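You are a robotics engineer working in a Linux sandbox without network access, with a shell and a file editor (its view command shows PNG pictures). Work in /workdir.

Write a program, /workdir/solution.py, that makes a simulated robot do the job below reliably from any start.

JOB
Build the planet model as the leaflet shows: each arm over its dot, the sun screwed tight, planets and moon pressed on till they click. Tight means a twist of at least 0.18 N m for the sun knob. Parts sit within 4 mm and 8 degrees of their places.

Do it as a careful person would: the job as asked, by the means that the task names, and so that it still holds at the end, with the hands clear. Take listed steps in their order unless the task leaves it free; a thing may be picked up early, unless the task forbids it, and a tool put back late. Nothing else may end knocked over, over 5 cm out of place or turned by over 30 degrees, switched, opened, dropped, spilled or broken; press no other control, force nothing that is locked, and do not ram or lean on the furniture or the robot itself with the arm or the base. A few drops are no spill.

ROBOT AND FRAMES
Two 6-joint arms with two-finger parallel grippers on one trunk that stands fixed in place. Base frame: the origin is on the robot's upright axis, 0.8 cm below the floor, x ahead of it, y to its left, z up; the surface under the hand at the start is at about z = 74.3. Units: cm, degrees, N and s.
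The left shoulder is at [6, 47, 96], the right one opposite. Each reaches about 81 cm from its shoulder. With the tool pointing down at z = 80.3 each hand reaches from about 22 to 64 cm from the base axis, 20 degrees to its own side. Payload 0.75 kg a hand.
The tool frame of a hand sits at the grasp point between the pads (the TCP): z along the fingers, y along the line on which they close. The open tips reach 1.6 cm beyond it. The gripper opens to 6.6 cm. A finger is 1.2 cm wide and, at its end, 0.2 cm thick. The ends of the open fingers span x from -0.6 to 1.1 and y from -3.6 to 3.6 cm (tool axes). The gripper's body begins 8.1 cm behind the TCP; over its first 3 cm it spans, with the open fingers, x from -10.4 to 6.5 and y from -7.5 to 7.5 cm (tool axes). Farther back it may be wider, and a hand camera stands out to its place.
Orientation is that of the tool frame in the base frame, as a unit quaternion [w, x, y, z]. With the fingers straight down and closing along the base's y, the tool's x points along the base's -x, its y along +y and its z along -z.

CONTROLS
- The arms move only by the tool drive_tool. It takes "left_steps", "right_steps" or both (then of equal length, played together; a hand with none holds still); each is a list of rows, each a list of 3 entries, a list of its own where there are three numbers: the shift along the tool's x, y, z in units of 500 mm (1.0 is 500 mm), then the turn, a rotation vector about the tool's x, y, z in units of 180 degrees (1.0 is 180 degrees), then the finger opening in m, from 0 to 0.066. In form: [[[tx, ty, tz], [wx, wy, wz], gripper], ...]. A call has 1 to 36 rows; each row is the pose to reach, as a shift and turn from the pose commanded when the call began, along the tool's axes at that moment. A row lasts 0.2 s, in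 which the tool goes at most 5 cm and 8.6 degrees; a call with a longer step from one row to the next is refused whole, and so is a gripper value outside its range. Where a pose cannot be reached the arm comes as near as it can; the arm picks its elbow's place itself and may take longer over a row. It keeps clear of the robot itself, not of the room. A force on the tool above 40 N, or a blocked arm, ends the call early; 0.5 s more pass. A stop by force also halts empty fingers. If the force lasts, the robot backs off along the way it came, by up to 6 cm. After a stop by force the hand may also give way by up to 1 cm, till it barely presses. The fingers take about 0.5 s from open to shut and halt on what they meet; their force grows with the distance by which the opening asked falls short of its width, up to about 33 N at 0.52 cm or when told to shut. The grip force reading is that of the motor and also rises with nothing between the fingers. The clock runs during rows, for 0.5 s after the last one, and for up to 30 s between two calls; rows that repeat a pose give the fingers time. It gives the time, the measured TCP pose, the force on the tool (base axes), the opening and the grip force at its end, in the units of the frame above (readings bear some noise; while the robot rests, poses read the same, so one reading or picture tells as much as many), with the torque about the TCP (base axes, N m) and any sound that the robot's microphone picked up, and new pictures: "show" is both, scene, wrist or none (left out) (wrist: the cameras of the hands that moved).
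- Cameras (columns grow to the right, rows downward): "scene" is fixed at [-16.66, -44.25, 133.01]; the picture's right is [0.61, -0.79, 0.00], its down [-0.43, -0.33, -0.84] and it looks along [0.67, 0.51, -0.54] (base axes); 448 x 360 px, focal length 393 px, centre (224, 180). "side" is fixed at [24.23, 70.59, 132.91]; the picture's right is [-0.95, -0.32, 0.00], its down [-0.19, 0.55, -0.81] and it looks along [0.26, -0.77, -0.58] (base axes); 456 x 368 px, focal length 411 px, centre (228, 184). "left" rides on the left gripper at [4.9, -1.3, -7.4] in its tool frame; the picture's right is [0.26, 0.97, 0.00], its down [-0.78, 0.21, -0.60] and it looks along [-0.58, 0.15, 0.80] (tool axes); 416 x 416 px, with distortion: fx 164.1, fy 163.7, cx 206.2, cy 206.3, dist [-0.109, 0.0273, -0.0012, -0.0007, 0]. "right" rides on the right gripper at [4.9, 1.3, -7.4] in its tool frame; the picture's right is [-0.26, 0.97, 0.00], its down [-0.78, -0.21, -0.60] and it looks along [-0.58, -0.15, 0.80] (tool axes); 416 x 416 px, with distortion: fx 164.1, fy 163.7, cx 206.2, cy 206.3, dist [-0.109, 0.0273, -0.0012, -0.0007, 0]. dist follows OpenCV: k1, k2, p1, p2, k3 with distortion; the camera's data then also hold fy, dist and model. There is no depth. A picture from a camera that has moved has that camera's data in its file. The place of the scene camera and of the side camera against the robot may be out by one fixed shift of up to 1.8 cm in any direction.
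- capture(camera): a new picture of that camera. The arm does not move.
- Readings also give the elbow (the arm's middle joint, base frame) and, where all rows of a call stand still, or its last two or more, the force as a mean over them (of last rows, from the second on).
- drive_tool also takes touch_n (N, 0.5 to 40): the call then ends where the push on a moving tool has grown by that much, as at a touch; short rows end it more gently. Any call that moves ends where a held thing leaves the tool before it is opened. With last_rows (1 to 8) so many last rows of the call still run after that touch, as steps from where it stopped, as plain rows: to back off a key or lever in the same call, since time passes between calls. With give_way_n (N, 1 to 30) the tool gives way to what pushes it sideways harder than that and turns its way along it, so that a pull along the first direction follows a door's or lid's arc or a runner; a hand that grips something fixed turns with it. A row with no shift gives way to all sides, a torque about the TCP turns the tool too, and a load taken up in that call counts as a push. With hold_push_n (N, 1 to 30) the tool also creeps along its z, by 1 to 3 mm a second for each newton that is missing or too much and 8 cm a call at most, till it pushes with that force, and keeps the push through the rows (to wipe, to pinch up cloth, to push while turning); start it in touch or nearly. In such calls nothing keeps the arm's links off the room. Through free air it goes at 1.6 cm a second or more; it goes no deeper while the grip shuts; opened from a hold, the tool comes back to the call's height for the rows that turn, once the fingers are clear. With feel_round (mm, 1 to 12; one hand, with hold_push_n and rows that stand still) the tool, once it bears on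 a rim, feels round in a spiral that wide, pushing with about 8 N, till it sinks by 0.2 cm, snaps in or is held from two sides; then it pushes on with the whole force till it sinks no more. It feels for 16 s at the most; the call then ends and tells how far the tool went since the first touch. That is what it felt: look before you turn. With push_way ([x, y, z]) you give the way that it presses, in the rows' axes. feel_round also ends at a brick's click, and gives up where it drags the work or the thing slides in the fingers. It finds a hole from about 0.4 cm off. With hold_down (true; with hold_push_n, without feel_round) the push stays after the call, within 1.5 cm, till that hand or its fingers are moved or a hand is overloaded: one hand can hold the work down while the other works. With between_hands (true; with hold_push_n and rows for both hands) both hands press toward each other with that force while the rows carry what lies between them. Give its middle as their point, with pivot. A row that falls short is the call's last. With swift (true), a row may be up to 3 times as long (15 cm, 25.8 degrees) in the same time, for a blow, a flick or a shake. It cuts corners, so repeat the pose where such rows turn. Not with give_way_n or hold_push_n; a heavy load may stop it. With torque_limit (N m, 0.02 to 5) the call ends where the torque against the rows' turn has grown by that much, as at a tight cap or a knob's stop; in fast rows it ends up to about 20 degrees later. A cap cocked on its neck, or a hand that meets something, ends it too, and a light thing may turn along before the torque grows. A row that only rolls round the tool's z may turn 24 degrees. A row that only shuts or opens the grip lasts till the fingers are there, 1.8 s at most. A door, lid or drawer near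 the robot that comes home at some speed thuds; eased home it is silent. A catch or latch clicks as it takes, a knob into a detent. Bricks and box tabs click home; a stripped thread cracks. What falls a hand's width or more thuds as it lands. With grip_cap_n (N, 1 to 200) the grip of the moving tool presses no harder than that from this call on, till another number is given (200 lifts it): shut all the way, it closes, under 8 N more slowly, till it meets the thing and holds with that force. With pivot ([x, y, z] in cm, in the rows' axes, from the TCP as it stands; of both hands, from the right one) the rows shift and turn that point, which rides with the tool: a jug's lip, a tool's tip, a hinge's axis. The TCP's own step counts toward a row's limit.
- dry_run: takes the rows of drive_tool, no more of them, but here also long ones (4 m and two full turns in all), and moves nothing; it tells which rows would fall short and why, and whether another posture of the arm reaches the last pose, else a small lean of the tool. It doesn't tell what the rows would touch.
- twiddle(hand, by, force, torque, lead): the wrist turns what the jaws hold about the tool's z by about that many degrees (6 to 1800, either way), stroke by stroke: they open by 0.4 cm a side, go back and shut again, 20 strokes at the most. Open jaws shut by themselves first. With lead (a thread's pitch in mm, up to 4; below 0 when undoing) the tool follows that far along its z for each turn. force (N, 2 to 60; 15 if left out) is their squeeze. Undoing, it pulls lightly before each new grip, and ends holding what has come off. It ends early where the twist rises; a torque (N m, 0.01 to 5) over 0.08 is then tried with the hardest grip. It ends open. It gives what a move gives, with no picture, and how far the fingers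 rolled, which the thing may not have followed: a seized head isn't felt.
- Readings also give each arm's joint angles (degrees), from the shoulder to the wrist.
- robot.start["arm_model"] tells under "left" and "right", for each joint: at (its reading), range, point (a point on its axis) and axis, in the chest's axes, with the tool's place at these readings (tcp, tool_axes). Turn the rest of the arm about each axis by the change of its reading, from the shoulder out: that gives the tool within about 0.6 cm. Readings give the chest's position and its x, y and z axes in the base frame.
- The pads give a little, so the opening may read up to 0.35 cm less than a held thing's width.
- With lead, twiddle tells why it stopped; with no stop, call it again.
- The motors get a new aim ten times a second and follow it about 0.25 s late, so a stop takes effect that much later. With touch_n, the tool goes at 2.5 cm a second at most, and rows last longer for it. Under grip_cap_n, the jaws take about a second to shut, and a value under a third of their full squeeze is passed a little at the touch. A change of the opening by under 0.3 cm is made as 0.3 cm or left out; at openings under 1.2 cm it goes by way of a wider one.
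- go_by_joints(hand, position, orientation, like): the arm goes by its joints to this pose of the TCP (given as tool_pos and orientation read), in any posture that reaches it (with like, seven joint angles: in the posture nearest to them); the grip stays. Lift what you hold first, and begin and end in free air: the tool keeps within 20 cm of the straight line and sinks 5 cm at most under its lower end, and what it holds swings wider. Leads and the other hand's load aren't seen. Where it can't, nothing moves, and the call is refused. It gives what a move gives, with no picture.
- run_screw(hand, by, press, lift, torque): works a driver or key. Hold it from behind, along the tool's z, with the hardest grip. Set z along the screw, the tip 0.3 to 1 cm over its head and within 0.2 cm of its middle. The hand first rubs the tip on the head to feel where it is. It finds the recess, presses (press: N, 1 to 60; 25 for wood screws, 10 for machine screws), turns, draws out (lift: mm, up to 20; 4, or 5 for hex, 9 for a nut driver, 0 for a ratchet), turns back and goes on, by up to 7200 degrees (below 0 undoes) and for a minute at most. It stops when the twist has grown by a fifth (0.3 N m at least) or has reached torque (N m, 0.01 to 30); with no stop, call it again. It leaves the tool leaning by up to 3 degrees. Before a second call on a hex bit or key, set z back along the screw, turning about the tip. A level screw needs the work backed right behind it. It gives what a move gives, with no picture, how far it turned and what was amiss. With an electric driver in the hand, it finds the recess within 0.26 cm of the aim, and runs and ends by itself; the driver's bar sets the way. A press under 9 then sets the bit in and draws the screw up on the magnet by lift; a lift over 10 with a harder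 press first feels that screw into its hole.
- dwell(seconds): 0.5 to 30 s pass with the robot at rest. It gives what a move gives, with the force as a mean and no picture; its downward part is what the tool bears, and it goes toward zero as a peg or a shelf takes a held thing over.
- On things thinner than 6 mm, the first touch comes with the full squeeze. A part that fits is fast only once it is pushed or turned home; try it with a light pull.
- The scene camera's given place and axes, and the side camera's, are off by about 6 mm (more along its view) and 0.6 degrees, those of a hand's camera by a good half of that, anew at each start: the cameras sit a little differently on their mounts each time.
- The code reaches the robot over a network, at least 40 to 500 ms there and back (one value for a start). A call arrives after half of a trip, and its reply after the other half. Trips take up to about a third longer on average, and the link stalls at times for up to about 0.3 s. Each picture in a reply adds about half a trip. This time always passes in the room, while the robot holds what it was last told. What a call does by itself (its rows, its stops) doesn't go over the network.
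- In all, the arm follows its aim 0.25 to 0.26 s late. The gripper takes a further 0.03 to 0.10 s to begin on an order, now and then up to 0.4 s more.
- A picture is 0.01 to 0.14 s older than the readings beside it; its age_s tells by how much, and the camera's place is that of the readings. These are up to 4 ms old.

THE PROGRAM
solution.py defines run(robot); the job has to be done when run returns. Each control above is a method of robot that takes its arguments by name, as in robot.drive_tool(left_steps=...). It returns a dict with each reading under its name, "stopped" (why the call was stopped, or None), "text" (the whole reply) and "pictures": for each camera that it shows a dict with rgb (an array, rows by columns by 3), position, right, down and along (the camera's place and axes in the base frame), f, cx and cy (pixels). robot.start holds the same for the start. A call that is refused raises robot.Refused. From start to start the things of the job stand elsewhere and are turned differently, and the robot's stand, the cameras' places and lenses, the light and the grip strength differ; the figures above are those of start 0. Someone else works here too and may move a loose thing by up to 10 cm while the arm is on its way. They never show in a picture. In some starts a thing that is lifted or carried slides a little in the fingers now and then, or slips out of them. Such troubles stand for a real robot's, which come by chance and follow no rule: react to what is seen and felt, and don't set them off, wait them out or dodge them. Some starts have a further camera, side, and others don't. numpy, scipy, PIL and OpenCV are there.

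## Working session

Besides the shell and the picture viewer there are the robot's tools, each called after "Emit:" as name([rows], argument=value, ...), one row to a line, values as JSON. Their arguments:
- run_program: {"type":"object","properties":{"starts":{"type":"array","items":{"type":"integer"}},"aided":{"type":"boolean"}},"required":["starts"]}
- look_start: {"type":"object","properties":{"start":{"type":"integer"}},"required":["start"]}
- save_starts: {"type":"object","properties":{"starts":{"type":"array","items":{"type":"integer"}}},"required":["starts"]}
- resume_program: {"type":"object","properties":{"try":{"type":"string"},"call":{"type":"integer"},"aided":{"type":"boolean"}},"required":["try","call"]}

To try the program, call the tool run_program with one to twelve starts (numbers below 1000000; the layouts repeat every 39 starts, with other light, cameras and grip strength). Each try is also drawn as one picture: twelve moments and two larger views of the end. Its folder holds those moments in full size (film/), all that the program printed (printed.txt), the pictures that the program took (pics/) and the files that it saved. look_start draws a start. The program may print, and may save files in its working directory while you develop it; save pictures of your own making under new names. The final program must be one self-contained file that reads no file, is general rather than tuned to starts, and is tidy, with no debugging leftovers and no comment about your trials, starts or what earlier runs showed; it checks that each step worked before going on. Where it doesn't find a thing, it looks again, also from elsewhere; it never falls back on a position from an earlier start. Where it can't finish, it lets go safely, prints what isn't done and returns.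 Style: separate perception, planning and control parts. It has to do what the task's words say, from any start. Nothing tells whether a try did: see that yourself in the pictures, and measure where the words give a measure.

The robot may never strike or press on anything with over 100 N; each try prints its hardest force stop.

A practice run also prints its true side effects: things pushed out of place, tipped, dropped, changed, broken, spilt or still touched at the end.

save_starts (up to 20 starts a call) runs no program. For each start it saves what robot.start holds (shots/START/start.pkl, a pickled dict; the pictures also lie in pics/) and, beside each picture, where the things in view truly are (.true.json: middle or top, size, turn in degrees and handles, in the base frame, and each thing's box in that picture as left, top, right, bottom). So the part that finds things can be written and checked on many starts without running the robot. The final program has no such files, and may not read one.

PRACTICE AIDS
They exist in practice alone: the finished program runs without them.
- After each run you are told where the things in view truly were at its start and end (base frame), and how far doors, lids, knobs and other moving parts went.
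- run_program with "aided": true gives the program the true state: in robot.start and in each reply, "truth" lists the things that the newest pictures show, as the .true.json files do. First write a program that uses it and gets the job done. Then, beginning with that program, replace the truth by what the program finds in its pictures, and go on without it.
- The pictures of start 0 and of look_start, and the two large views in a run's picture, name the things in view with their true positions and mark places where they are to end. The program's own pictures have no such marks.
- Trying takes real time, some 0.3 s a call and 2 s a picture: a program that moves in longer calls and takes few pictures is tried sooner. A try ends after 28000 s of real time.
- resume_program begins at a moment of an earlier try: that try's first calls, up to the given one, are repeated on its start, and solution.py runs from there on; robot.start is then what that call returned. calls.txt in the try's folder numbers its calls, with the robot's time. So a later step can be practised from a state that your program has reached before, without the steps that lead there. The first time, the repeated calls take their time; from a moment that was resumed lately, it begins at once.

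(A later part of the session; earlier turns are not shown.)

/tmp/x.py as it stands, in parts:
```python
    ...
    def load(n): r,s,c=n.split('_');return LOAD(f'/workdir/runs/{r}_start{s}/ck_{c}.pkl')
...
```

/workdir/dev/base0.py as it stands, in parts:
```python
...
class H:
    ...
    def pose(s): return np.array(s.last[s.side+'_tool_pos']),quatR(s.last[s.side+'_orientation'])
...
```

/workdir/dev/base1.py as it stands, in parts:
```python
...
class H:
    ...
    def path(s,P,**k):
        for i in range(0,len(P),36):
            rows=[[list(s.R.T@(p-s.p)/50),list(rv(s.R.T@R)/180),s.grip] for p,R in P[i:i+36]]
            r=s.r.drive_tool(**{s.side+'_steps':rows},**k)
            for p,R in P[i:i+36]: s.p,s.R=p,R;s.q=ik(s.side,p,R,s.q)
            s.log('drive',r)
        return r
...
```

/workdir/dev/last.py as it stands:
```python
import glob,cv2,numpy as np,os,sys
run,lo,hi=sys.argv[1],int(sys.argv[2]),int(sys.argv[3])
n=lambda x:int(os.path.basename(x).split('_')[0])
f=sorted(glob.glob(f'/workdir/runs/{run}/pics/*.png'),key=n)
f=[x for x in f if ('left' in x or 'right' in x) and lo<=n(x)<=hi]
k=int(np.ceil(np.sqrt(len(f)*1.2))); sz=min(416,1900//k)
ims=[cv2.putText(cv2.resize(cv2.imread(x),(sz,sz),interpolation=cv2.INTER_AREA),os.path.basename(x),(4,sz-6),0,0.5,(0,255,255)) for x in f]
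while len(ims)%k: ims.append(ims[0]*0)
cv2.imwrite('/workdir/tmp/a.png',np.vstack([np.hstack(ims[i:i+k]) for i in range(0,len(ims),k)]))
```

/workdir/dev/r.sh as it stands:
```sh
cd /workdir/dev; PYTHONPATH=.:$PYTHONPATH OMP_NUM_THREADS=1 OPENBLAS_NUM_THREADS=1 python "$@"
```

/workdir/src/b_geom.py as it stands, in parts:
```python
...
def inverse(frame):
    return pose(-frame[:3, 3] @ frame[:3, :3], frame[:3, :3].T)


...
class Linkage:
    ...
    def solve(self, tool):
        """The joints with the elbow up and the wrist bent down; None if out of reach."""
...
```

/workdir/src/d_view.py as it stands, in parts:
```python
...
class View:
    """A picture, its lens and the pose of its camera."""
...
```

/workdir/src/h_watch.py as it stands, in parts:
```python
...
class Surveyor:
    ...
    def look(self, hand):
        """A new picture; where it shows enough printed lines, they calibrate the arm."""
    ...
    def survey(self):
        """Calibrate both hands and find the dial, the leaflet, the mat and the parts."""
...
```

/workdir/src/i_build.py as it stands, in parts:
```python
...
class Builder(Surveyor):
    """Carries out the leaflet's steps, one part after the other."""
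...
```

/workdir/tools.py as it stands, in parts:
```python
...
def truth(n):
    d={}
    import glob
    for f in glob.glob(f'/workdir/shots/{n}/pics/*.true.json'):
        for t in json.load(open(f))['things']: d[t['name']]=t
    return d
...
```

Emit:
run_program(starts=[344,345,346,347,348,349,350,351,352,353,354,355])

```text
start 344: the program ran to its end; ended at 1933 s after 1261 calls; force stops 0; side effects: none; picture: runs/068_start344/film.png
truly, at the start (base frame, cm): star dial middle [54.3, 4.9, 81.4], turned -96.0 degrees; saturn arm middle [41.5, 30.0, 80.0], turned -96.0 degrees; jupiter arm middle [36.4, -17.4, 79.3], turned -96.0 degrees; mars arm middle [47.6, 30.5, 78.7], turned -96.0 degrees; earth arm middle [42.3, -17.9, 78.0], turned -96.0 degrees; venus arm middle [54.5, 27.9, 77.4], turned 131.0 degrees; mercury arm middle [51.0, -24.9, 76.8], turned 76.0 degrees; spacer collar middle [36.8, 11.5, 75.6], turned -136.0 degrees; saturn ball middle [59.6, 36.5, 76.5], turned -161.0 degrees; jupiter ball middle [56.5, -24.0, 76.8], turned -54.0 degrees; mars ball middle [56.0, 21.2, 76.1], turned -82.0 degrees; earth ball middle [35.8, -1.4, 76.3], turned -39.0 degrees; moon ball middle [49.6, -10.8, 75.9], turned -176.0 degrees; venus ball middle [65.2, 20.3, 76.2], turned -6.0 degrees; mercury ball middle [63.9, -20.0, 76.0], turned -60.0 degrees; sun knob middle [35.4, 5.0, 77.2], turned 46.0 degrees
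truly, at the end (base frame, cm): star dial middle [53.6, 4.8, 81.4], turned -96.0 degrees; saturn arm middle [54.2, 10.1, 82.6], turned 84.0 degrees; jupiter arm middle [53.1, 0.2, 83.3], turned -96.0 degrees; mars arm middle [57.0, 6.3, 83.9], turned 24.0 degrees; earth arm middle [49.5, 3.0, 84.5], turned -157.0 degrees; venus arm middle [55.3, 3.5, 85.2], turned -36.0 degrees; mercury arm middle [52.4, 5.6, 85.8], turned 143.0 degrees; spacer collar middle [53.6, 4.7, 86.0], turned -75.0 degrees; saturn ball middle [54.8, 16.3, 88.5], turned 170.0 degrees; jupiter ball middle [52.5, -5.2, 88.7], turned -9.0 degrees; mars ball middle [61.3, 8.1, 88.1], turned -67.0 degrees; earth ball middle [47.4, 2.0, 88.2], turned 100.0 degrees; moon ball middle [44.6, 0.8, 87.8], turned -176.0 degrees; venus ball middle [57.8, 1.7, 88.1], turned -98.0 degrees; mercury ball middle [50.5, 7.0, 87.9], turned 22.0 degrees; sun knob middle [53.6, 4.8, 88.8], turned -4.0 degrees
Setback: stopped in row 7 (left hand): the held thing left the tool; the commanded pose is now the measured one
Setback: the earth ball is not where it was
The planet model is built.

start 345: the program ran to its end; ended at 1730 s after 906 calls; force stops 0; side effects: none; picture: runs/068_start345/film.png
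truly, at the start (base frame, cm): star dial middle [46.2, -5.7, 79.9], turned -94.0 degrees; saturn arm middle [32.5, 18.8, 78.6], turned -94.0 degrees; jupiter arm middle [29.2, -28.8, 77.9], turned -94.0 degrees; mars arm middle [38.5, 19.6, 77.3], turned -94.0 degrees; earth arm middle [35.2, -29.1, 76.6], turned -94.0 degrees; venus arm middle [46.1, 13.0, 76.0], turned -175.0 degrees; mercury arm middle [41.2, -37.4, 75.3], turned -59.0 degrees; spacer collar middle [49.1, 24.8, 74.2], turned 101.0 degrees; saturn ball middle [57.9, 21.5, 75.1], turned -94.0 degrees; jupiter ball middle [59.2, -27.6, 75.4], turned 150.0 degrees; mars ball middle [58.7, 10.0, 74.7], turned -125.0 degrees; earth ball middle [49.9, -29.0, 74.8], turned -142.0 degrees; moon ball middle [54.4, -22.8, 74.4], turned -2.0 degrees; venus ball middle [31.3, 5.6, 74.8], turned -110.0 degrees; mercury ball middle [30.7, -2.7, 74.6], turned 61.0 degrees; sun knob middle [43.7, -27.0, 75.8], turned 26.0 degrees
truly, at the end (base frame, cm): star dial middle [45.9, -6.3, 79.9], turned -91.0 degrees; saturn arm middle [46.0, -0.9, 81.2], turned 89.0 degrees; jupiter arm middle [45.9, -10.8, 81.8], turned -91.0 degrees; mars arm middle [49.3, -4.5, 82.5], turned 29.0 degrees; earth arm middle [42.0, -8.4, 83.1], turned -152.0 degrees; venus arm middle [47.8, -7.4, 83.8], turned -31.0 degrees; mercury arm middle [44.7, -5.5, 84.4], turned 149.0 degrees; spacer collar middle [46.0, -6.3, 84.6], turned 24.0 degrees; saturn ball middle [46.1, 5.3, 87.1], turned -106.0 degrees; jupiter ball middle [45.8, -16.3, 87.3], turned 150.0 degrees; mars ball middle [53.3, -2.3, 86.6], turned -126.0 degrees; earth ball middle [39.9, -9.5, 86.8], turned -81.0 degrees; moon ball middle [37.3, -10.9, 86.4],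 turned 43.0 degrees; venus ball middle [50.4, -9.0, 86.7], turned -111.0 degrees; mercury ball middle [42.7, -4.3, 86.5], turned 75.0 degrees; sun knob middle [45.9, -6.3, 87.3], turned -20.0 degrees
The planet model is built.

start 346: the program ran to its end; ended at 1783 s after 1122 calls; force stops 0; side effects: none; picture: runs/068_start346/film.png
truly, at the start (base frame, cm): star dial middle [48.5, -0.5, 80.6], turned -91.0 degrees; saturn arm middle [33.4, 23.3, 79.2], turned -91.0 degrees; jupiter arm middle [32.7, -24.4, 78.6], turned -91.0 degrees; mars arm middle [40.9, 20.6, 78.0], turned -88.0 degrees; earth arm middle [38.7, -24.4, 77.3], turned -91.0 degrees; venus arm middle [45.4, 24.4, 76.7], turned -91.0 degrees; mercury arm middle [51.7, -20.6, 76.0], turned 94.0 degrees; spacer collar middle [46.1, 31.4, 74.9], turned 17.0 degrees; saturn ball middle [56.4, 23.8, 75.8], turned -64.0 degrees; jupiter ball middle [45.6, -30.1, 76.1], turned 120.0 degrees; mars ball middle [50.4, 23.7, 75.3], turned 22.0 degrees; earth ball middle [58.4, -27.2, 75.5], turned 70.0 degrees; moon ball middle [30.9, -10.1, 75.1], turned -73.0 degrees; venus ball middle [59.9, 32.3, 75.5], turned 53.0 degrees; mercury ball middle [62.7, -22.9, 75.2], turned 123.0 degrees; sun knob middle [30.2, 3.8, 76.5], turned 24.0 degrees
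truly, at the end (base frame, cm): star dial middle [48.2, -0.7, 80.6], turned -91.0 degrees; saturn arm middle [48.3, 4.7, 81.9], turned 89.0 degrees; jupiter arm middle [48.0, -5.3, 82.5], turned -92.0 degrees; mars arm middle [51.5, 1.1, 83.2], turned 29.0 degrees; earth arm middle [44.2, -2.8, 83.8], turned -151.0 degrees; venus arm middle [50.0, -1.8, 84.4], turned -32.0 degrees; mercury arm middle [46.9, 0.1, 85.1], turned 148.0 degrees; spacer collar middle [48.2, -0.7, 85.3], turned -74.0 degrees; saturn ball middle [48.4, 10.9, 87.8], turned -64.0 degrees; jupiter ball middle [47.8, -10.7, 88.0], turned -57.0 degrees; mars ball middle [55.5, 3.3, 87.3], turned -20.0 degrees; earth ball middle [42.2, -4.0, 87.4], turned 42.0 degrees; moon ball middle [39.6, -5.4, 87.1], turned -101.0 degrees; venus ball middle [52.6, -3.4, 87.4], turned 36.0 degrees; mercury ball middle [44.9, 1.3, 87.2], turned 137.0 degrees; sun knob middle [48.2, -0.7, 88.0], turned -25.0 degrees
Setback: the mercury arm is not where it was
Setback: the jupiter ball is not where it was
The planet model is built.

start 347: the program ran to its end; ended at 3771 s after 2804 calls; force stops 2, the hardest at 40 N; side effects: none; picture: runs/068_start347/film.png
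truly, at the start (base frame, cm): star dial middle [51.0, 3.4, 80.4], turned -93.0 degrees; saturn arm middle [37.0, 27.8, 79.1], turned -93.0 degrees; jupiter arm middle [34.2, -19.8, 78.4], turned -93.0 degrees; mars arm middle [43.2, 24.9, 77.8], turned 93.0 degrees; earth arm middle [40.2, -20.1, 77.1], turned -93.0 degrees; venus arm middle [55.2, 36.8, 76.5], turned 11.0 degrees; mercury arm middle [52.7, -18.3, 75.8], turned -153.0 degrees; spacer collar middle [48.2, 34.8, 74.7], turned -3.0 degrees; saturn ball middle [53.6, 27.8, 75.6], turned 105.0 degrees; jupiter ball middle [66.1, -26.5, 74.8], turned -110.0 degrees; mars ball middle [64.3, 33.6, 75.2], turned 152.0 degrees; earth ball middle [45.4, -18.9, 75.3], turned -81.0 degrees; moon ball middle [65.3, -29.3, 74.1], turned -59.0 degrees; venus ball middle [41.8, 37.6, 75.3], turned -28.0 degrees; mercury ball middle [63.5, -17.8, 75.1], turned 38.0 degrees; sun knob middle [31.8, -4.5, 76.3], turned -109.0 degrees
truly, at the end (base frame, cm): star dial middle [49.6, 1.4, 80.4], turned -97.0 degrees; saturn arm middle [50.2, 6.7, 81.7], turned 83.0 degrees; jupiter arm middle [49.0, -3.2, 82.3], turned -97.0 degrees; mars arm middle [53.0, 2.8, 83.0], turned 23.0 degrees; earth arm middle [45.4, -0.3, 83.6], turned -158.0 degrees; venus arm middle [51.3, 0.1, 84.3], turned -37.0 degrees; mercury arm middle [48.4, 2.3, 84.9], turned 143.0 degrees; spacer collar middle [49.5, 1.3, 85.1], turned -87.0 degrees; saturn ball middle [50.9, 12.9, 87.6], turned 116.0 degrees; jupiter ball middle [48.4, -8.6, 87.8], turned -115.0 degrees; mars ball middle [57.3, 4.6, 87.2], turned 132.0 degrees; earth ball middle [43.3, -1.2, 87.2], turned -56.0 degrees; moon ball middle [46.5, 3.7, 86.8], turned -56.0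 degrees; venus ball middle [53.7, -1.8, 87.2], turned 157.0 degrees; mercury ball middle [40.5, -2.4, 86.9], turned 64.0 degrees; sun knob middle [49.6, 1.4, 87.8], turned -171.0 degrees
Setback: the mercury ball does not click
Setback: the mercury ball does not click
Setback: the mercury ball does not click
Setback: the mercury ball does not click
Setback: the mercury ball does not click
Setback: the mercury ball does not click
Setback: the mercury ball does not click
Setback: the mercury ball does not click
Setback: the mercury ball does not click
Setback: the mercury ball does not click
Setback: the moon ball does not click
Setback: the moon ball does not click
Setback: the moon ball does not click
Setback: the moon ball does not click
Setback: the moon ball does not click
Setback: the moon ball does not click
Setback: the moon ball does not click
Setback: the moon ball does not click
Setback: the moon ball does not click
Setback: the moon ball does not click
Setback: the jupiter ball is not where it was
Setback: the jupiter ball does not go over its pin
Setback: the fingertips do not meet the jupiter ball
Setback: stopped in row 7 (right hand): the force on the tool passed its limit at 40 N (the readings are from after the stop); the commanded pose is now the measured one
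Setback: stopped in row 1 (right hand): the force on the tool passed its limit at 40 N (the readings are from after the stop); the commanded pose is now the measured one
Setback: stopped in row 7 (right hand): the held thing left the tool; the commanded pose is now the measured one
Setback: the mercury ball does not click
Setback: the mercury ball does not click
Setback: the mercury ball does not click
Setback: the mercury ball does not click
Setback: the mercury ball does not click
Setback: the mercury ball does not click
Setback: the mercury ball does not click
Setback: the mercury ball does not click
Setback: the mercury ball does not click
Setback: the mercury ball does not click
Setback: the moon ball does not click
Setback: the moon ball does not click
Setback: the moon ball does not click
Setback: the moon ball does not click
Setback: the moon ball does not click
Setback: the moon ball does not click
Setback: the moon ball does not click
Setback: the moon ball does not click
Setback: the moon ball does not click
Setback: the moon ball does not click
Not done: mercury ball, moon ball

start 348: the program ran to its end; ended at 5675 s after 3406 calls; force stops 0; side effects: planets saturn on the floor; picture: runs/068_start348/film.png
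truly, at the start (base frame, cm): star dial middle [44.0, 9.6, 80.3], turned -88.0 degrees; saturn arm middle [27.7, 32.6, 78.9], turned -88.0 degrees; jupiter arm middle [28.2, -14.1, 78.1], turned 68.0 degrees; mars arm middle [33.7, 34.0, 77.6], turned -88.0 degrees; earth arm middle [38.4, -15.5, 76.6], turned -93.0 degrees; venus arm middle [41.2, 40.2, 76.3], turned 75.0 degrees; mercury arm middle [44.8, -14.1, 75.6], turned -160.0 degrees; spacer collar middle [44.3, 32.2, 74.5], turned -109.0 degrees; saturn ball middle [53.8, 41.9, 75.4], turned -170.0 degrees; jupiter ball middle [44.2, -19.8, 75.7], turned 76.0 degrees; mars ball middle [51.6, 28.5, 75.0], turned 78.0 degrees; earth ball middle [51.3, -7.2, 75.1], turned -125.0 degrees; moon ball middle [60.8, -19.7, 73.8], turned 57.0 degrees; venus ball middle [53.9, 32.8, 75.1], turned -105.0 degrees; mercury ball middle [47.3, -23.8, 74.9], turned 78.0 degrees; sun knob middle [27.8, 3.9, 76.1], turned 178.0 degrees
truly, at the end (base frame, cm): star dial middle [42.1, 13.0, 80.3], turned -97.0 degrees; saturn arm middle [42.9, 18.3, 81.5], turned 82.0 degrees; jupiter arm middle [41.6, 8.4, 82.1], turned -97.0 degrees; mars arm middle [45.6, 14.4, 82.8], turned 23.0 degrees; earth arm middle [38.0, 11.2, 83.4], turned -157.0 degrees; venus arm middle [43.9, 11.7, 84.1], turned -36.0 degrees; mercury arm middle [40.9, 13.8, 84.8], turned 144.0 degrees; spacer collar middle [42.1, 12.9, 84.9], turned -169.0 degrees; saturn ball middle [-227.3, 70.2, 1.0], turned 165.0 degrees; jupiter ball middle [40.9, 3.0, 87.7], turned 32.0 degrees; mars ball middle [49.8, 16.3, 87.0], turned 94.0 degrees; earth ball middle [35.9, 10.2, 87.1], turned -152.0 degrees; moon ball middle [33.1, 9.1, 86.7], turned -76.0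 degrees; venus ball middle [46.3, 9.9, 87.0], turned 93.0 degrees; mercury ball middle [39.1, 15.2, 86.8], turned 160.0 degrees; sun knob middle [42.1, 13.0, 88.3], turned 173.0 degrees
Setback: the venus ball does not click
Setback: the venus ball does not click
Setback: the venus ball does not click
Setback: the venus ball does not click
Setback: the venus ball does not click
Setback: the venus ball does not click
Setback: the venus ball does not click
Setback: the venus ball does not click
Setback: the venus ball does not click
Setback: the venus ball does not click
Setback: the mercury ball is not where it was
Setback: the fingertips do not meet the mars ball
Setback: the moon ball is not where it was
Setback: the moon ball is not where it was
Setback: the fingertips do not meet the moon ball
Setback: the moon ball is not where it was
Setback: there is no way to bring the moon ball to its seat
Setback: the saturn ball is not where it was
Setback: the saturn ball is not where it was
Setback: the saturn ball is nowhere to be seen
Setback: the saturn ball is nowhere to be seen
Setback: the saturn ball is nowhere to be seen
Setback: the fingertips do not meet the jupiter ball
Setback: the fingertips do not meet the jupiter ball
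Setback: the fingertips do not meet the jupiter ball
Setback: the fingertips do not meet the jupiter ball
Setback: the fingertips do not meet the jupiter ball
Setback: the fingertips do not meet the jupiter ball
Setback: the fingertips do not meet the jupiter ball
Setback: the fingertips do not meet the jupiter ball
Setback: the fingertips do not meet the jupiter ball
Setback: the fingertips do not meet the jupiter ball
Setback: the saturn ball is nowhere to be seen
Setback: the saturn ball is nowhere to be seen
Setback: the saturn ball is nowhere to be seen
Setback: the saturn ball is nowhere to be seen
Setback: the jupiter ball is nowhere to be seen
Setback: the jupiter ball is nowhere to be seen
Setback: the jupiter ball is nowhere to be seen
Setback: the jupiter ball is nowhere to be seen
Not done: saturn ball, jupiter ball

start 349: the program ran to its end; ended at 1894 s after 1004 calls; force stops 0; side effects: none; picture: runs/068_start349/film.png
truly, at the start (base frame, cm): star dial middle [50.3, 4.1, 80.2], turned -85.0 degrees; saturn arm middle [32.9, 26.2, 78.8], turned -85.0 degrees; jupiter arm middle [37.0, -21.3, 78.1], turned -85.0 degrees; mars arm middle [50.5, 31.1, 77.5], turned -76.0 degrees; earth arm middle [49.1, -27.5, 76.5], turned -172.0 degrees; venus arm middle [31.3, 8.5, 76.2], turned 75.0 degrees; mercury arm middle [55.0, -18.4, 75.5], turned 13.0 degrees; spacer collar middle [31.4, 15.7, 74.4], turned -121.0 degrees; saturn ball middle [41.6, 35.0, 75.3], turned -170.0 degrees; jupiter ball middle [59.5, -12.9, 75.6], turned 109.0 degrees; mars ball middle [57.5, 31.1, 74.9], turned -53.0 degrees; earth ball middle [46.5, -17.4, 75.0], turned -44.0 degrees; moon ball middle [65.2, -12.3, 74.7], turned 162.0 degrees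; venus ball middle [43.9, 21.2, 75.0], turned 67.0 degrees; mercury ball middle [48.5, -12.1, 74.8], turned -127.0 degrees; sun knob middle [32.6, -9.5, 76.0], turned 24.0 degrees
truly, at the end (base frame, cm): star dial middle [49.9, 4.2, 80.2], turned -85.0 degrees; saturn arm middle [49.5, 9.5, 81.4], turned 95.0 degrees; jupiter arm middle [50.4, -0.4, 82.0], turned -85.0 degrees; mars arm middle [53.0, 6.4, 82.7], turned 36.0 degrees; earth arm middle [46.3, 1.6, 83.3], turned -145.0 degrees; venus arm middle [51.9, 3.3, 84.0], turned -24.0 degrees; mercury arm middle [48.6, 4.8, 84.6], turned 155.0 degrees; spacer collar middle [49.9, 4.2, 84.8], turned 147.0 degrees; saturn ball middle [49.0, 15.7, 87.3], turned 130.0 degrees; jupiter ball middle [50.8, -5.8, 87.5], turned 109.0 degrees; mars ball middle [56.8, 9.1, 86.8], turned -24.0 degrees; earth ball middle [44.4, 0.3, 87.0], turned 30.0 degrees; moon ball middle [41.9, -1.4, 86.6], turned 161.0 degrees; venus ball middle [54.7, 2.0, 86.9], turned 34.0 degrees; mercury ball middle [46.5, 5.8, 86.7], turned -110.0 degrees; sun knob middle [49.9, 4.2, 87.5], turned -63.0 degrees
Setback: the mercury ball is not where it was
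The planet model is built.

start 350: the program ran to its end; ended at 1616 s after 984 calls; force stops 0; side effects: none; picture: runs/068_start350/film.png
truly, at the start (base frame, cm): star dial middle [46.6, -7.4, 79.9], turned -89.0 degrees; saturn arm middle [27.5, 7.9, 78.3], turned -95.0 degrees; jupiter arm middle [31.6, -31.8, 77.8], turned -89.0 degrees; mars arm middle [37.7, 13.0, 77.2], turned 82.0 degrees; earth arm middle [37.6, -31.6, 76.5], turned -89.0 degrees; venus arm middle [42.7, 17.4, 75.9], turned -89.0 degrees; mercury arm middle [43.6, -29.9, 75.3], turned -89.0 degrees; spacer collar middle [31.4, 18.5, 74.1], turned 46.0 degrees; saturn ball middle [56.3, 14.3, 75.0], turned -148.0 degrees; jupiter ball middle [60.8, -23.4, 75.3], turned -94.0 degrees; mars ball middle [44.1, 10.4, 74.6], turned -101.0 degrees; earth ball middle [41.6, -39.5, 74.7], turned 177.0 degrees; moon ball middle [53.0, -33.8, 74.4], turned -7.0 degrees; venus ball middle [50.7, 10.8, 74.7], turned -105.0 degrees; mercury ball middle [46.1, -23.8, 74.5], turned -46.0 degrees; sun knob middle [32.0, -19.8, 75.7], turned -89.0 degrees
truly, at the end (base frame, cm): star dial middle [46.4, -7.5, 79.9], turned -88.0 degrees; saturn arm middle [46.3, -2.1, 81.1], turned 91.0 degrees; jupiter arm middle [46.5, -12.1, 81.7], turned -88.0 degrees; mars arm middle [49.6, -5.6, 82.4], turned 31.0 degrees; earth arm middle [42.6, -9.8, 83.0], turned -149.0 degrees; venus arm middle [48.3, -8.5, 83.7], turned -28.0 degrees; mercury arm middle [45.1, -6.8, 84.3], turned 151.0 degrees; spacer collar middle [46.4, -7.5, 84.5], turned 13.0 degrees; saturn ball middle [46.1, 4.1, 87.0], turned -163.0 degrees; jupiter ball middle [46.7, -17.5, 87.2], turned -65.0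 degrees; mars ball middle [53.6, -3.2, 86.6], turned -72.0 degrees; earth ball middle [40.6, -11.1, 86.7], turned -91.0 degrees; moon ball middle [38.0, -12.6, 86.3], turned 51.0 degrees; venus ball middle [51.0, -10.0, 86.6], turned -132.0 degrees; mercury ball middle [43.1, -5.7, 86.4], turned 179.0 degrees; sun knob middle [46.4, -7.5, 87.3], turned -179.0 degrees
The planet model is built.

start 351: the program ran to its end; ended at 1523 s after 1002 calls; force stops 0; side effects: none; picture: runs/068_start351/film.png
truly, at the start (base frame, cm): star dial middle [46.3, -3.0, 81.3], turned -95.0 degrees; saturn arm middle [32.8, 21.8, 79.9], turned -95.0 degrees; jupiter arm middle [29.0, -25.8, 79.3], turned -95.0 degrees; mars arm middle [43.3, 30.2, 78.7], turned 160.0 degrees; earth arm middle [35.0, -26.2, 78.0], turned -95.0 degrees; venus arm middle [43.9, 21.3, 77.4], turned -110.0 degrees; mercury arm middle [42.3, -31.0, 76.7], turned 100.0 degrees; spacer collar middle [51.9, 14.7, 75.6], turned 177.0 degrees; saturn ball middle [57.6, 28.4, 76.4], turned -136.0 degrees; jupiter ball middle [56.9, -23.8, 76.8], turned -107.0 degrees; mars ball middle [32.4, 32.2, 76.0], turned -6.0 degrees; earth ball middle [46.0, -19.3, 76.2], turned -1.0 degrees; moon ball middle [42.3, -18.1, 75.8], turned 75.0 degrees; venus ball middle [29.2, 11.1, 76.1], turned -83.0 degrees; mercury ball middle [29.8, -0.4, 75.9], turned -175.0 degrees; sun knob middle [30.5, -13.9, 77.1], turned -95.0 degrees
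truly, at the end (base frame, cm): star dial middle [46.3, -3.8, 81.3], turned -95.0 degrees; saturn arm middle [46.8, 1.5, 82.6], turned 85.0 degrees; jupiter arm middle [45.8, -8.4, 83.2], turned -96.0 degrees; mars arm middle [49.7, -2.3, 83.8], turned 25.0 degrees; earth arm middle [42.2, -5.7, 84.5], turned -156.0 degrees; venus arm middle [48.1, -5.1, 85.1], turned -36.0 degrees; mercury arm middle [45.1, -3.0, 85.8], turned 143.0 degrees; spacer collar middle [46.3, -3.9, 85.9], turned -149.0 degrees; saturn ball middle [47.4, 7.7, 88.4], turned -151.0 degrees; jupiter ball middle [45.3, -13.8, 88.7], turned -108.0 degrees; mars ball middle [53.9, -0.4, 88.0], turned 68.0 degrees; earth ball middle [40.1, -6.6, 88.1], turned -53.0 degrees; moon ball middle [37.4, -7.9, 87.7], turned 107.0 degrees; venus ball middle [50.5, -6.9, 88.1], turned -104.0 degrees; mercury ball middle [43.2, -1.6, 87.8], turned -143.0 degrees; sun knob middle [46.3, -3.8, 88.7], turned 98.0 degrees
Setback: stopped in row 1 (right hand): the held thing left the tool; the commanded pose is now the measured one
The planet model is built.

start 352: the program ran to its end; ended at 1855 s after 1060 calls; force stops 0; side effects: none; picture: runs/068_start352/film.png
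truly, at the start (base frame, cm): star dial middle [54.4, 8.8, 80.6], turned -91.0 degrees; saturn arm middle [39.6, 32.8, 79.2], turned -91.0 degrees; jupiter arm middle [38.4, -14.9, 78.5], turned -91.0 degrees; mars arm middle [57.0, 36.1, 77.9], turned -95.0 degrees; earth arm middle [37.5, 14.5, 76.9], turned 71.0 degrees; venus arm middle [51.7, 33.7, 76.6], turned -91.0 degrees; mercury arm middle [47.7, -8.9, 76.0], turned -149.0 degrees; spacer collar middle [44.8, 26.0, 74.8], turned -171.0 degrees; saturn ball middle [67.1, 36.2, 75.7], turned -91.0 degrees; jupiter ball middle [54.2, -24.4, 76.0], turned 163.0 degrees; mars ball middle [47.3, 34.4, 75.3], turned -64.0 degrees; earth ball middle [47.5, -24.1, 75.4], turned 38.0 degrees; moon ball middle [59.9, -6.9, 75.1], turned -8.0 degrees; venus ball middle [51.1, 40.1, 75.4], turned 5.0 degrees; mercury ball middle [63.1, -11.6, 75.2], turned -21.0 degrees; sun knob middle [39.3, -3.0, 76.4], turned -91.0 degrees
truly, at the end (base frame, cm): star dial middle [53.9, 8.6, 80.6], turned -91.0 degrees; saturn arm middle [54.1, 14.0, 81.8], turned 88.0 degrees; jupiter arm middle [53.8, 4.1, 82.4], turned -91.0 degrees; mars arm middle [57.2, 10.4, 83.1], turned 28.0 degrees; earth arm middle [50.0, 6.5, 83.7], turned -152.0 degrees; venus arm middle [55.8, 7.5, 84.4], turned -31.0 degrees; mercury arm middle [52.7, 9.4, 85.0], turned 148.0 degrees; spacer collar middle [53.9, 8.6, 85.2], turned 123.0 degrees; saturn ball middle [54.2, 20.2, 87.7], turned -121.0 degrees; jupiter ball middle [53.8, -1.4, 88.0], turned -132.0 degrees; mars ball middle [61.3, 12.6, 87.3], turned -18.0 degrees; earth ball middle [47.9, 5.4, 87.4], turned 109.0 degrees; moon ball middle [45.3, 4.0, 87.0], turned 3.0 degrees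; venus ball middle [58.4, 5.9, 87.3], turned -84.0 degrees; mercury ball middle [50.7, 10.6, 87.1], turned -15.0 degrees; sun knob middle [53.9, 8.6, 87.9], turned -158.0 degrees
Setback: the jupiter ball does not go over its pin
The planet model is built.

start 353: the program ran to its end; ended at 1619 s after 961 calls; force stops 0; side effects: none; picture: runs/068_start353/film.png
truly, at the start (base frame, cm): star dial middle [51.5, -4.8, 80.5], turned -87.0 degrees; saturn arm middle [35.0, 18.0, 79.1], turned -87.0 degrees; jupiter arm middle [36.5, -28.3, 78.3], turned -81.0 degrees; mars arm middle [40.9, 19.4, 77.9], turned -87.0 degrees; earth arm middle [43.2, -29.3, 77.1], turned -87.0 degrees; venus arm middle [46.9, 19.8, 76.6], turned -87.0 degrees; mercury arm middle [49.1, -27.5, 75.9], turned -87.0 degrees; spacer collar middle [34.9, 6.9, 74.8], turned 86.0 degrees; saturn ball middle [61.6, 25.6, 75.6], turned -96.0 degrees; jupiter ball middle [60.1, -30.5, 75.9], turned 5.0 degrees; mars ball middle [58.8, 14.8, 75.2], turned -132.0 degrees; earth ball middle [52.4, -33.4, 75.4], turned -165.0 degrees; moon ball middle [50.5, -39.9, 74.2], turned 31.0 degrees; venus ball middle [34.3, -8.6, 75.3], turned 31.0 degrees; mercury ball middle [52.0, -21.4, 75.1], turned -88.0 degrees; sun knob middle [33.5, -14.2, 76.3], turned -120.0 degrees
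truly, at the end (base frame, cm): star dial middle [51.8, -5.4, 80.5], turned -87.0 degrees; saturn arm middle [51.6, -0.1, 81.8], turned 93.0 degrees; jupiter arm middle [52.0, -10.0, 82.4], turned -88.0 degrees; mars arm middle [55.0, -3.4, 83.0], turned 33.0 degrees; earth arm middle [48.1, -7.9, 83.7], turned -146.0 degrees; venus arm middle [53.7, -6.5, 84.3], turned -28.0 degrees; mercury arm middle [50.5, -4.8, 85.0], turned 152.0 degrees; spacer collar middle [51.8, -5.4, 85.1], turned 71.0 degrees; saturn ball middle [51.3, 6.1, 87.6], turned -141.0 degrees; jupiter ball middle [52.2, -15.5, 87.9], turned 20.0 degrees; mars ball middle [58.9, -0.9, 87.2], turned -138.0 degrees; earth ball middle [46.2, -9.2, 87.3], turned -105.0 degrees; moon ball middle [43.7, -10.9, 86.9], turned 45.0 degrees; venus ball middle [56.4, -7.9, 87.3], turned 14.0 degrees; mercury ball middle [48.5, -3.7, 87.0], turned 167.0 degrees; sun knob middle [51.8, -5.4, 87.9], turned -117.0 degrees
Setback: the mars ball does not click
The planet model is built.

start 354: the program ran to its end; ended at 2047 s after 1094 calls; force stops 0; side effects: none; picture: runs/068_start354/film.png
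truly, at the start (base frame, cm): star dial middle [49.3, -0.2, 80.1], turned -84.0 degrees; saturn arm middle [39.8, 31.7, 78.5], turned -175.0 degrees; jupiter arm middle [36.7, -25.9, 78.1], turned -84.0 degrees; mars arm middle [37.3, 23.3, 77.4], turned -84.0 degrees; earth arm middle [42.6, -25.1, 76.7], turned -84.0 degrees; venus arm middle [55.0, 22.0, 76.1], turned 98.0 degrees; mercury arm middle [52.2, -23.0, 75.5], turned -145.0 degrees; spacer collar middle [56.7, 34.6, 74.4], turned -155.0 degrees; saturn ball middle [51.3, 29.0, 75.2], turned 98.0 degrees; jupiter ball middle [64.0, -16.4, 75.5], turned 161.0 degrees; mars ball middle [42.9, 17.5, 74.8], turned 126.0 degrees; earth ball middle [51.6, -16.7, 75.0], turned 145.0 degrees; moon ball middle [33.0, -26.7, 74.6], turned 148.0 degrees; venus ball middle [31.2, 18.0, 74.9], turned 105.0 degrees; mercury ball middle [58.1, -19.8, 74.7], turned 50.0 degrees; sun knob middle [33.5, -10.9, 75.9], turned -27.0 degrees
truly, at the end (base frame, cm): star dial middle [48.5, 0.3, 80.1], turned -82.0 degrees; saturn arm middle [47.8, 5.6, 81.3], turned 98.0 degrees; jupiter arm middle [49.1, -4.3, 82.0], turned -83.0 degrees; mars arm middle [51.4, 2.6, 82.6], turned 38.0 degrees; earth arm middle [45.0, -2.5, 83.3], turned -142.0 degrees; venus arm middle [50.5, -0.5, 83.9], turned -22.0 degrees; mercury arm middle [47.1, 0.8, 84.6], turned 158.0 degrees; spacer collar middle [48.5, 0.3, 84.7], turned 135.0 degrees; saturn ball middle [46.9, 11.8, 87.2], turned 68.0 degrees; jupiter ball middle [49.7, -9.6, 87.5], turned 134.0 degrees; mars ball middle [55.1, 5.5, 86.8], turned 154.0 degrees; earth ball middle [43.2, -3.9, 86.9], turned 174.0 degrees; moon ball middle [40.8, -5.8, 86.5], turned 117.0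 degrees; venus ball middle [53.3, -1.7, 86.8], turned 99.0 degrees; mercury ball middle [45.0, 1.7, 86.6], turned 65.0 degrees; sun knob middle [48.5, 0.3, 87.5], turned -28.0 degrees
The planet model is built.

start 355: the program ran to its end; ended at 1525 s after 954 calls; force stops 0; side effects: none; picture: runs/068_start355/film.png
truly, at the start (base frame, cm): star dial middle [47.8, 3.9, 79.8], turned -95.0 degrees; saturn arm middle [34.5, 28.8, 78.4], turned -95.0 degrees; jupiter arm middle [27.1, -13.1, 77.6], turned -93.0 degrees; mars arm middle [40.6, 29.4, 77.1], turned -95.0 degrees; earth arm middle [37.1, -15.5, 76.1], turned -91.0 degrees; venus arm middle [52.6, 32.5, 75.8], turned 161.0 degrees; mercury arm middle [50.5, -19.6, 75.2], turned -103.0 degrees; spacer collar middle [52.8, 20.4, 74.0], turned -70.0 degrees; saturn ball middle [62.2, 35.1, 74.9], turned 111.0 degrees; jupiter ball middle [42.7, -28.6, 75.2], turned -122.0 degrees; mars ball middle [52.5, 26.2, 74.5], turned 78.0 degrees; earth ball middle [55.2, -23.0, 74.6], turned 114.0 degrees; moon ball middle [62.3, -13.7, 73.5], turned 166.0 degrees; venus ball middle [31.0, 16.3, 74.6], turned -50.0 degrees; mercury ball middle [55.4, -12.4, 74.4], turned 121.0 degrees; sun knob middle [28.9, 5.9, 75.6], turned 164.0 degrees
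truly, at the end (base frame, cm): star dial middle [47.5, 4.1, 79.8], turned -94.0 degrees; saturn arm middle [47.9, 9.5, 81.0], turned 86.0 degrees; jupiter arm middle [47.2, -0.4, 81.6], turned -94.0 degrees; mars arm middle [50.9, 5.8, 82.3], turned 26.0 degrees; earth arm middle [43.5, 2.2, 82.9], turned -155.0 degrees; venus arm middle [49.3, 2.9, 83.6], turned -34.0 degrees; mercury arm middle [46.3, 5.0, 84.2], turned 145.0 degrees; spacer collar middle [47.5, 4.2, 84.4], turned -73.0 degrees; saturn ball middle [48.4, 15.7, 86.9], turned 96.0 degrees; jupiter ball middle [46.7, -5.8, 87.1], turned -62.0 degrees; mars ball middle [55.1, 7.8, 86.4], turned 107.0 degrees; earth ball middle [41.4, 1.2, 86.6], turned 54.0 degrees; moon ball middle [38.6, -0.1, 86.2], turned -165.0 degrees; venus ball middle [51.8, 1.2, 86.5], turned -65.0 degrees; mercury ball middle [44.4, 6.3, 86.3], turned -154.0 degrees; sun knob middle [47.5, 4.1, 87.1], turned 151.0 degrees
The planet model is built.
```

```bash
cd /workdir; grep -n go_by runs/068_start348/calls.txt | head -20; ls runs/068_start348/pics | grep png | sort -n | tr '\n' ' ' | sed 's/.png//g; s/_left/L/g; s/_right/R/g' | cut -c1-1500; echo; ls runs/068_start347/pics | grep png | sort -n | tr '\n' ' ' | sed 's/.png//g; s/_left/L/g; s/_right/R/g' | cut -c1-1200
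```

```text
1:1 1.6 s go_by_joints
2:2 3.3 s go_by_joints
384:384 530.7 s go_by_joints
385:385 531.4 s go_by_joints
000L 000R 000_scene 000_side 005L 007L 010L 013L 015L 017L 020L 023L 025L 028L 030L 034R 037R 039R 042R 044R 046R 049R 052R 054R 057R 059R 066L 068L 071L 079L 082L 088L 090L 094L 109L 115R 117R 119R 127R 129R 135R 137R 150R 154L 157L 159L 170L 173L 179L 181L 194L 197L 200L 202L 208L 210L 216L 219L 228L 231L 233L 236L 242L 246L 253L 256L 266L 269R 271R 274R 283R 286R 288R 297L 299L 301L 307L 309L 314L 316L 325L 330L 333L 335L 337L 342L 344L 346L 352L 354L 356L 358L 364L 369L 372L 374L 377L 382L 384L 386L 395L 398L 412L 415L 430L 433L 435L 438L 443L 445L 448L 454L 456L 458L 461L 471L 502L 530L 561L 591L 625L 655L 685L 715L 742L 771R 773R 775R 777R 781R 783R 785R 795R 798R 800R 808R 810R 812R 814R 819L 821L 823L 829L 831L 833L 836L 842L 849L 854L 858L 868L 879L 885L 887L 889L 891L 893L 895L 898L 900L 902L 904L 906L 911L 913L 915L 922L 925L 928L 936L 938L 941L 943L 948L 950L 952L 957L 960L 962L 969R 971R 973R 975R 980L 982L 984L 994L 996L 998L 1001L 1011L 1033L 1035L 1038L 1040L 1044L 1046L 1048L 1058L 1060L 1062L 1065L 1072L 1080L 1092L 1105L 1125L 1127L 1129L 1133L 1150R 1152R 1154R 1156R 1162R 1164R 1167R 1172R 1175R 1178R 1186R 1188R 1190R 1192R 1196R 1198R 1200R 1208R 1211R 1213R 1221R 1223R 1225R 1227R 1232R 1234R 1236R 1246R 1248R 1250R 1253R 1259R 1273L 1279L 1281L 1283L 1285L 1287L 1289L 1291L 1293L 1296L 1298L 1300L 1304L 1306L 1309L 1319L 1322L 1324L 1334R 1336R 1338R 1340R 1345R 1347R 1349R 1354R 1357R 1359R 1367R 1369R 1371R 1373R 1378R 1380R 1382R 1392R 1394R 1396R 

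000L 000R 000_scene 000_side 005L 007L 010L 013L 015L 017L 020L 023L 025L 028L 030L 034R 037R 039R 042R 044R 046R 049R 052R 054R 057R 059R 066R 069R 071R 074R 076R 079R 081R 084R 086R 088R 091R 093R 099L 101L 104L 106L 110R 112R 114R 116R 120L 122L 124L 126L 129R 132R 134R 136R 140L 142L 144L 147L 150R 152R 156R 158R 161L 164L 166L 168L 175L 177L 179L 189L 194L 197L 204L 207L 209L 219L 221L 224L 226L 232L 245L 249L 252L 254L 264L 266L 270L 272L 286L 288L 291L 293L 304L 306L 310L 312L 325L 330R 332R 334R 339R 343R 347R 355R 366R 370L 372L 374L 384L 386L 392L 394L 405L 409R 412R 414R 422R 426R 428R 436L 440L 442L 448L 452L 459L 462L 470L 475L 477L 480L 482L 487L 489L 491L 499L 501L 505L 507L 514L 519R 521R 523R 525R 531L 533L 535L 542L 545L 556L 559L 568L 575L 582L 591L 599L 606L 614L 621L 628L 636L 644L 651L 659L 666L 673L 681L 688L 695L 703L 710L 720L 725L 737L 739L 742L 744L 749L 751L 754L 764L 767L 769L 776R 779R 781R 783R 789R 791R 793R 799R 801R 803R 806R 813R 822R 836R 850R 852R 854R 856R 861R 863R 865R 875R 878R 880R 888R 891R 893R 896R 901L 903L 906L 911L 913L 915L 918L 930L 962L 994L 1027L 1057L 1088L 1121L 1151L 1182L 1212L 1246L 1248L 1250L 1252L 1259L 1261L 1263L 1270L 1
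```

Emit:
save_starts(starts=[347,348])

```text
shots/347: start.pkl, pics/000_scene.true.json, pics/000_right.true.json, pics/000_left.true.json, pics/000_side.true.json
shots/348: start.pkl, pics/000_scene.true.json, pics/000_right.true.json, pics/000_left.true.json, pics/000_side.true.json
```

View /workdir/runs/068_start348/film.png

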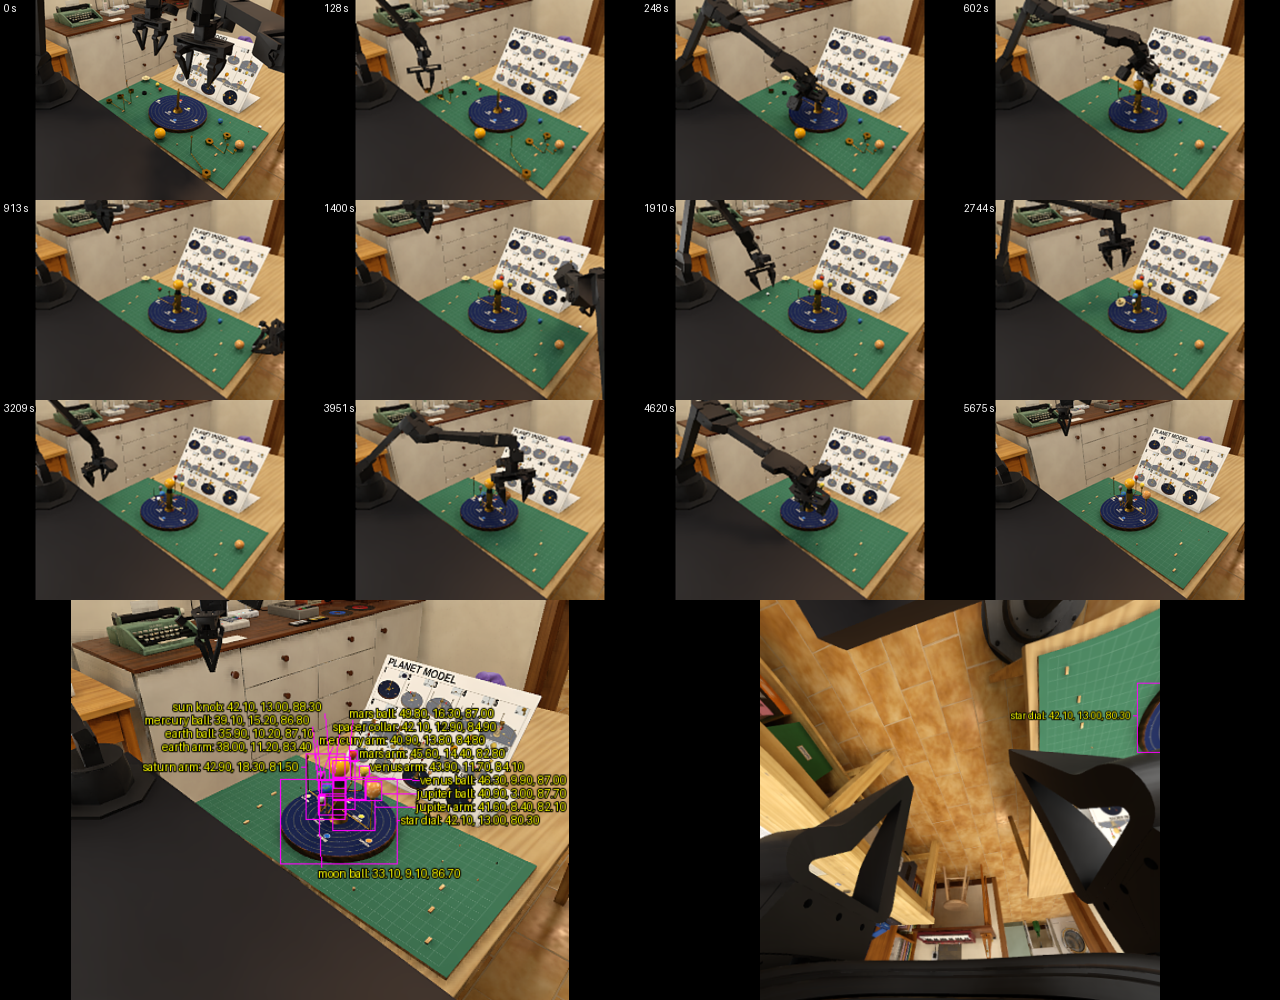

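```bash
cd /workdir; sed -n 368,388p runs/068_start348/calls.txt | tr '\n' ';'; python dev/last.py 068_start348 386 600; cp tmp/a.png tmp/b.png; cat > dev/rs2.py <<'E'
from lib import *
import json,os
def resurvey(run,start,search=False):
    d=f'/workdir/runs/{run}/pics'
    class R: pass
    R.start=load(start);S=Builder(R)
    def pic(n,side):
        j=json.load(open(f'{d}/{n:03d}_{side}.json'));j['rgb']=cv2.imread(f'{d}/{n:03d}_{side}.png')[...,::-1];return View(j)
    m0={h.side:h.mount.copy() for h in S.hands}
    N={h.side:[n for n in sorted(int(os.path.basename(f).split('_')[0]) for f in glob.glob(f'{d}/*_{h.side}.png')) if n>0] for h in S.hands}
    V={}
    def again(ns):
        out=[]
        for n in ns:
            h,=[h for h in S.hands if n in N[h.side]]
            v=pic(n,h.side);q=h.linkage.solve(v.pose@inverse(m0[h.side]))
            if q is None: continue
            h.joints=q;h.picture=lambda:v;out.append(S.look(h));del h.picture;v.index=n;v.q=q;v.hand=h;V[n]=v
        return out
    S.tour=lambda h:again(N[h.side][:11])
    for h in S.hands: h.jump=lambda q:None
    S.search=lambda p:print('missing',p)
    S.survey();del S.tour,S.search
    for h in S.hands: del h.jump
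    return S,again,V,sorted(N['left']+N['right'])
E
cat > /tmp/a.py <<'E'
from rs2 import *
S,again,V,N=resurvey('068_start347',347)
T=truth(347);c=S.scene.dial.pose[:3,3]
for p in S.scene.parts[7:]: print(p,None if p.pose is None else p.pose[:3,3]-c,np.subtract(T[str(p)]['centre'],T['star dial']['centre'])[:2] if str(p) in T else None)
E
sh dev/r.sh /tmp/a.py; python dev/last.py 068_start347 60 170
```

```text
368 505.3 s drive_tool;369 506.9 s drive_tool;370 513.4 s drive_tool;371 513.4 s capture;372 515.1 s drive_tool;373 518.9 s drive_tool;374 518.9 s capture;375 519.8 s drive_tool;376 520.5 s drive_tool;377 521.3 s drive_tool;378 522.1 s drive_tool;379 523.7 s drive_tool;380 527.2 s drive_tool;381 528.0 s drive_tool;382 529.1 s drive_tool;383 529.9 s drive_tool;384 530.7 s go_by_joints;385 531.4 s go_by_joints;386 532.3 s drive_tool;387 533.3 s drive_tool;388 535.9 s drive_tool;missing moon ball
missing jupiter ball
sun knob [-18.62  -8.99   2.2 ] [-19.2  -7.9]
venus ball [-11.23  33.59   1.3 ] [-9.2 34.2]
mercury ball [ 16.08 -31.75   0.3 ] [ 12.5 -21.2]
mars ball [11.49 31.05  1.22] [13.3 30.2]
moon ball None [ 14.3 -32.7]
earth ball [ -4.24 -22.54   1.4 ] [ -5.6 -22.3]
saturn ball [ 1.17 24.51  1.6 ] [ 2.6 24.4]
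jupiter ball None [ 15.1 -29.9]
```

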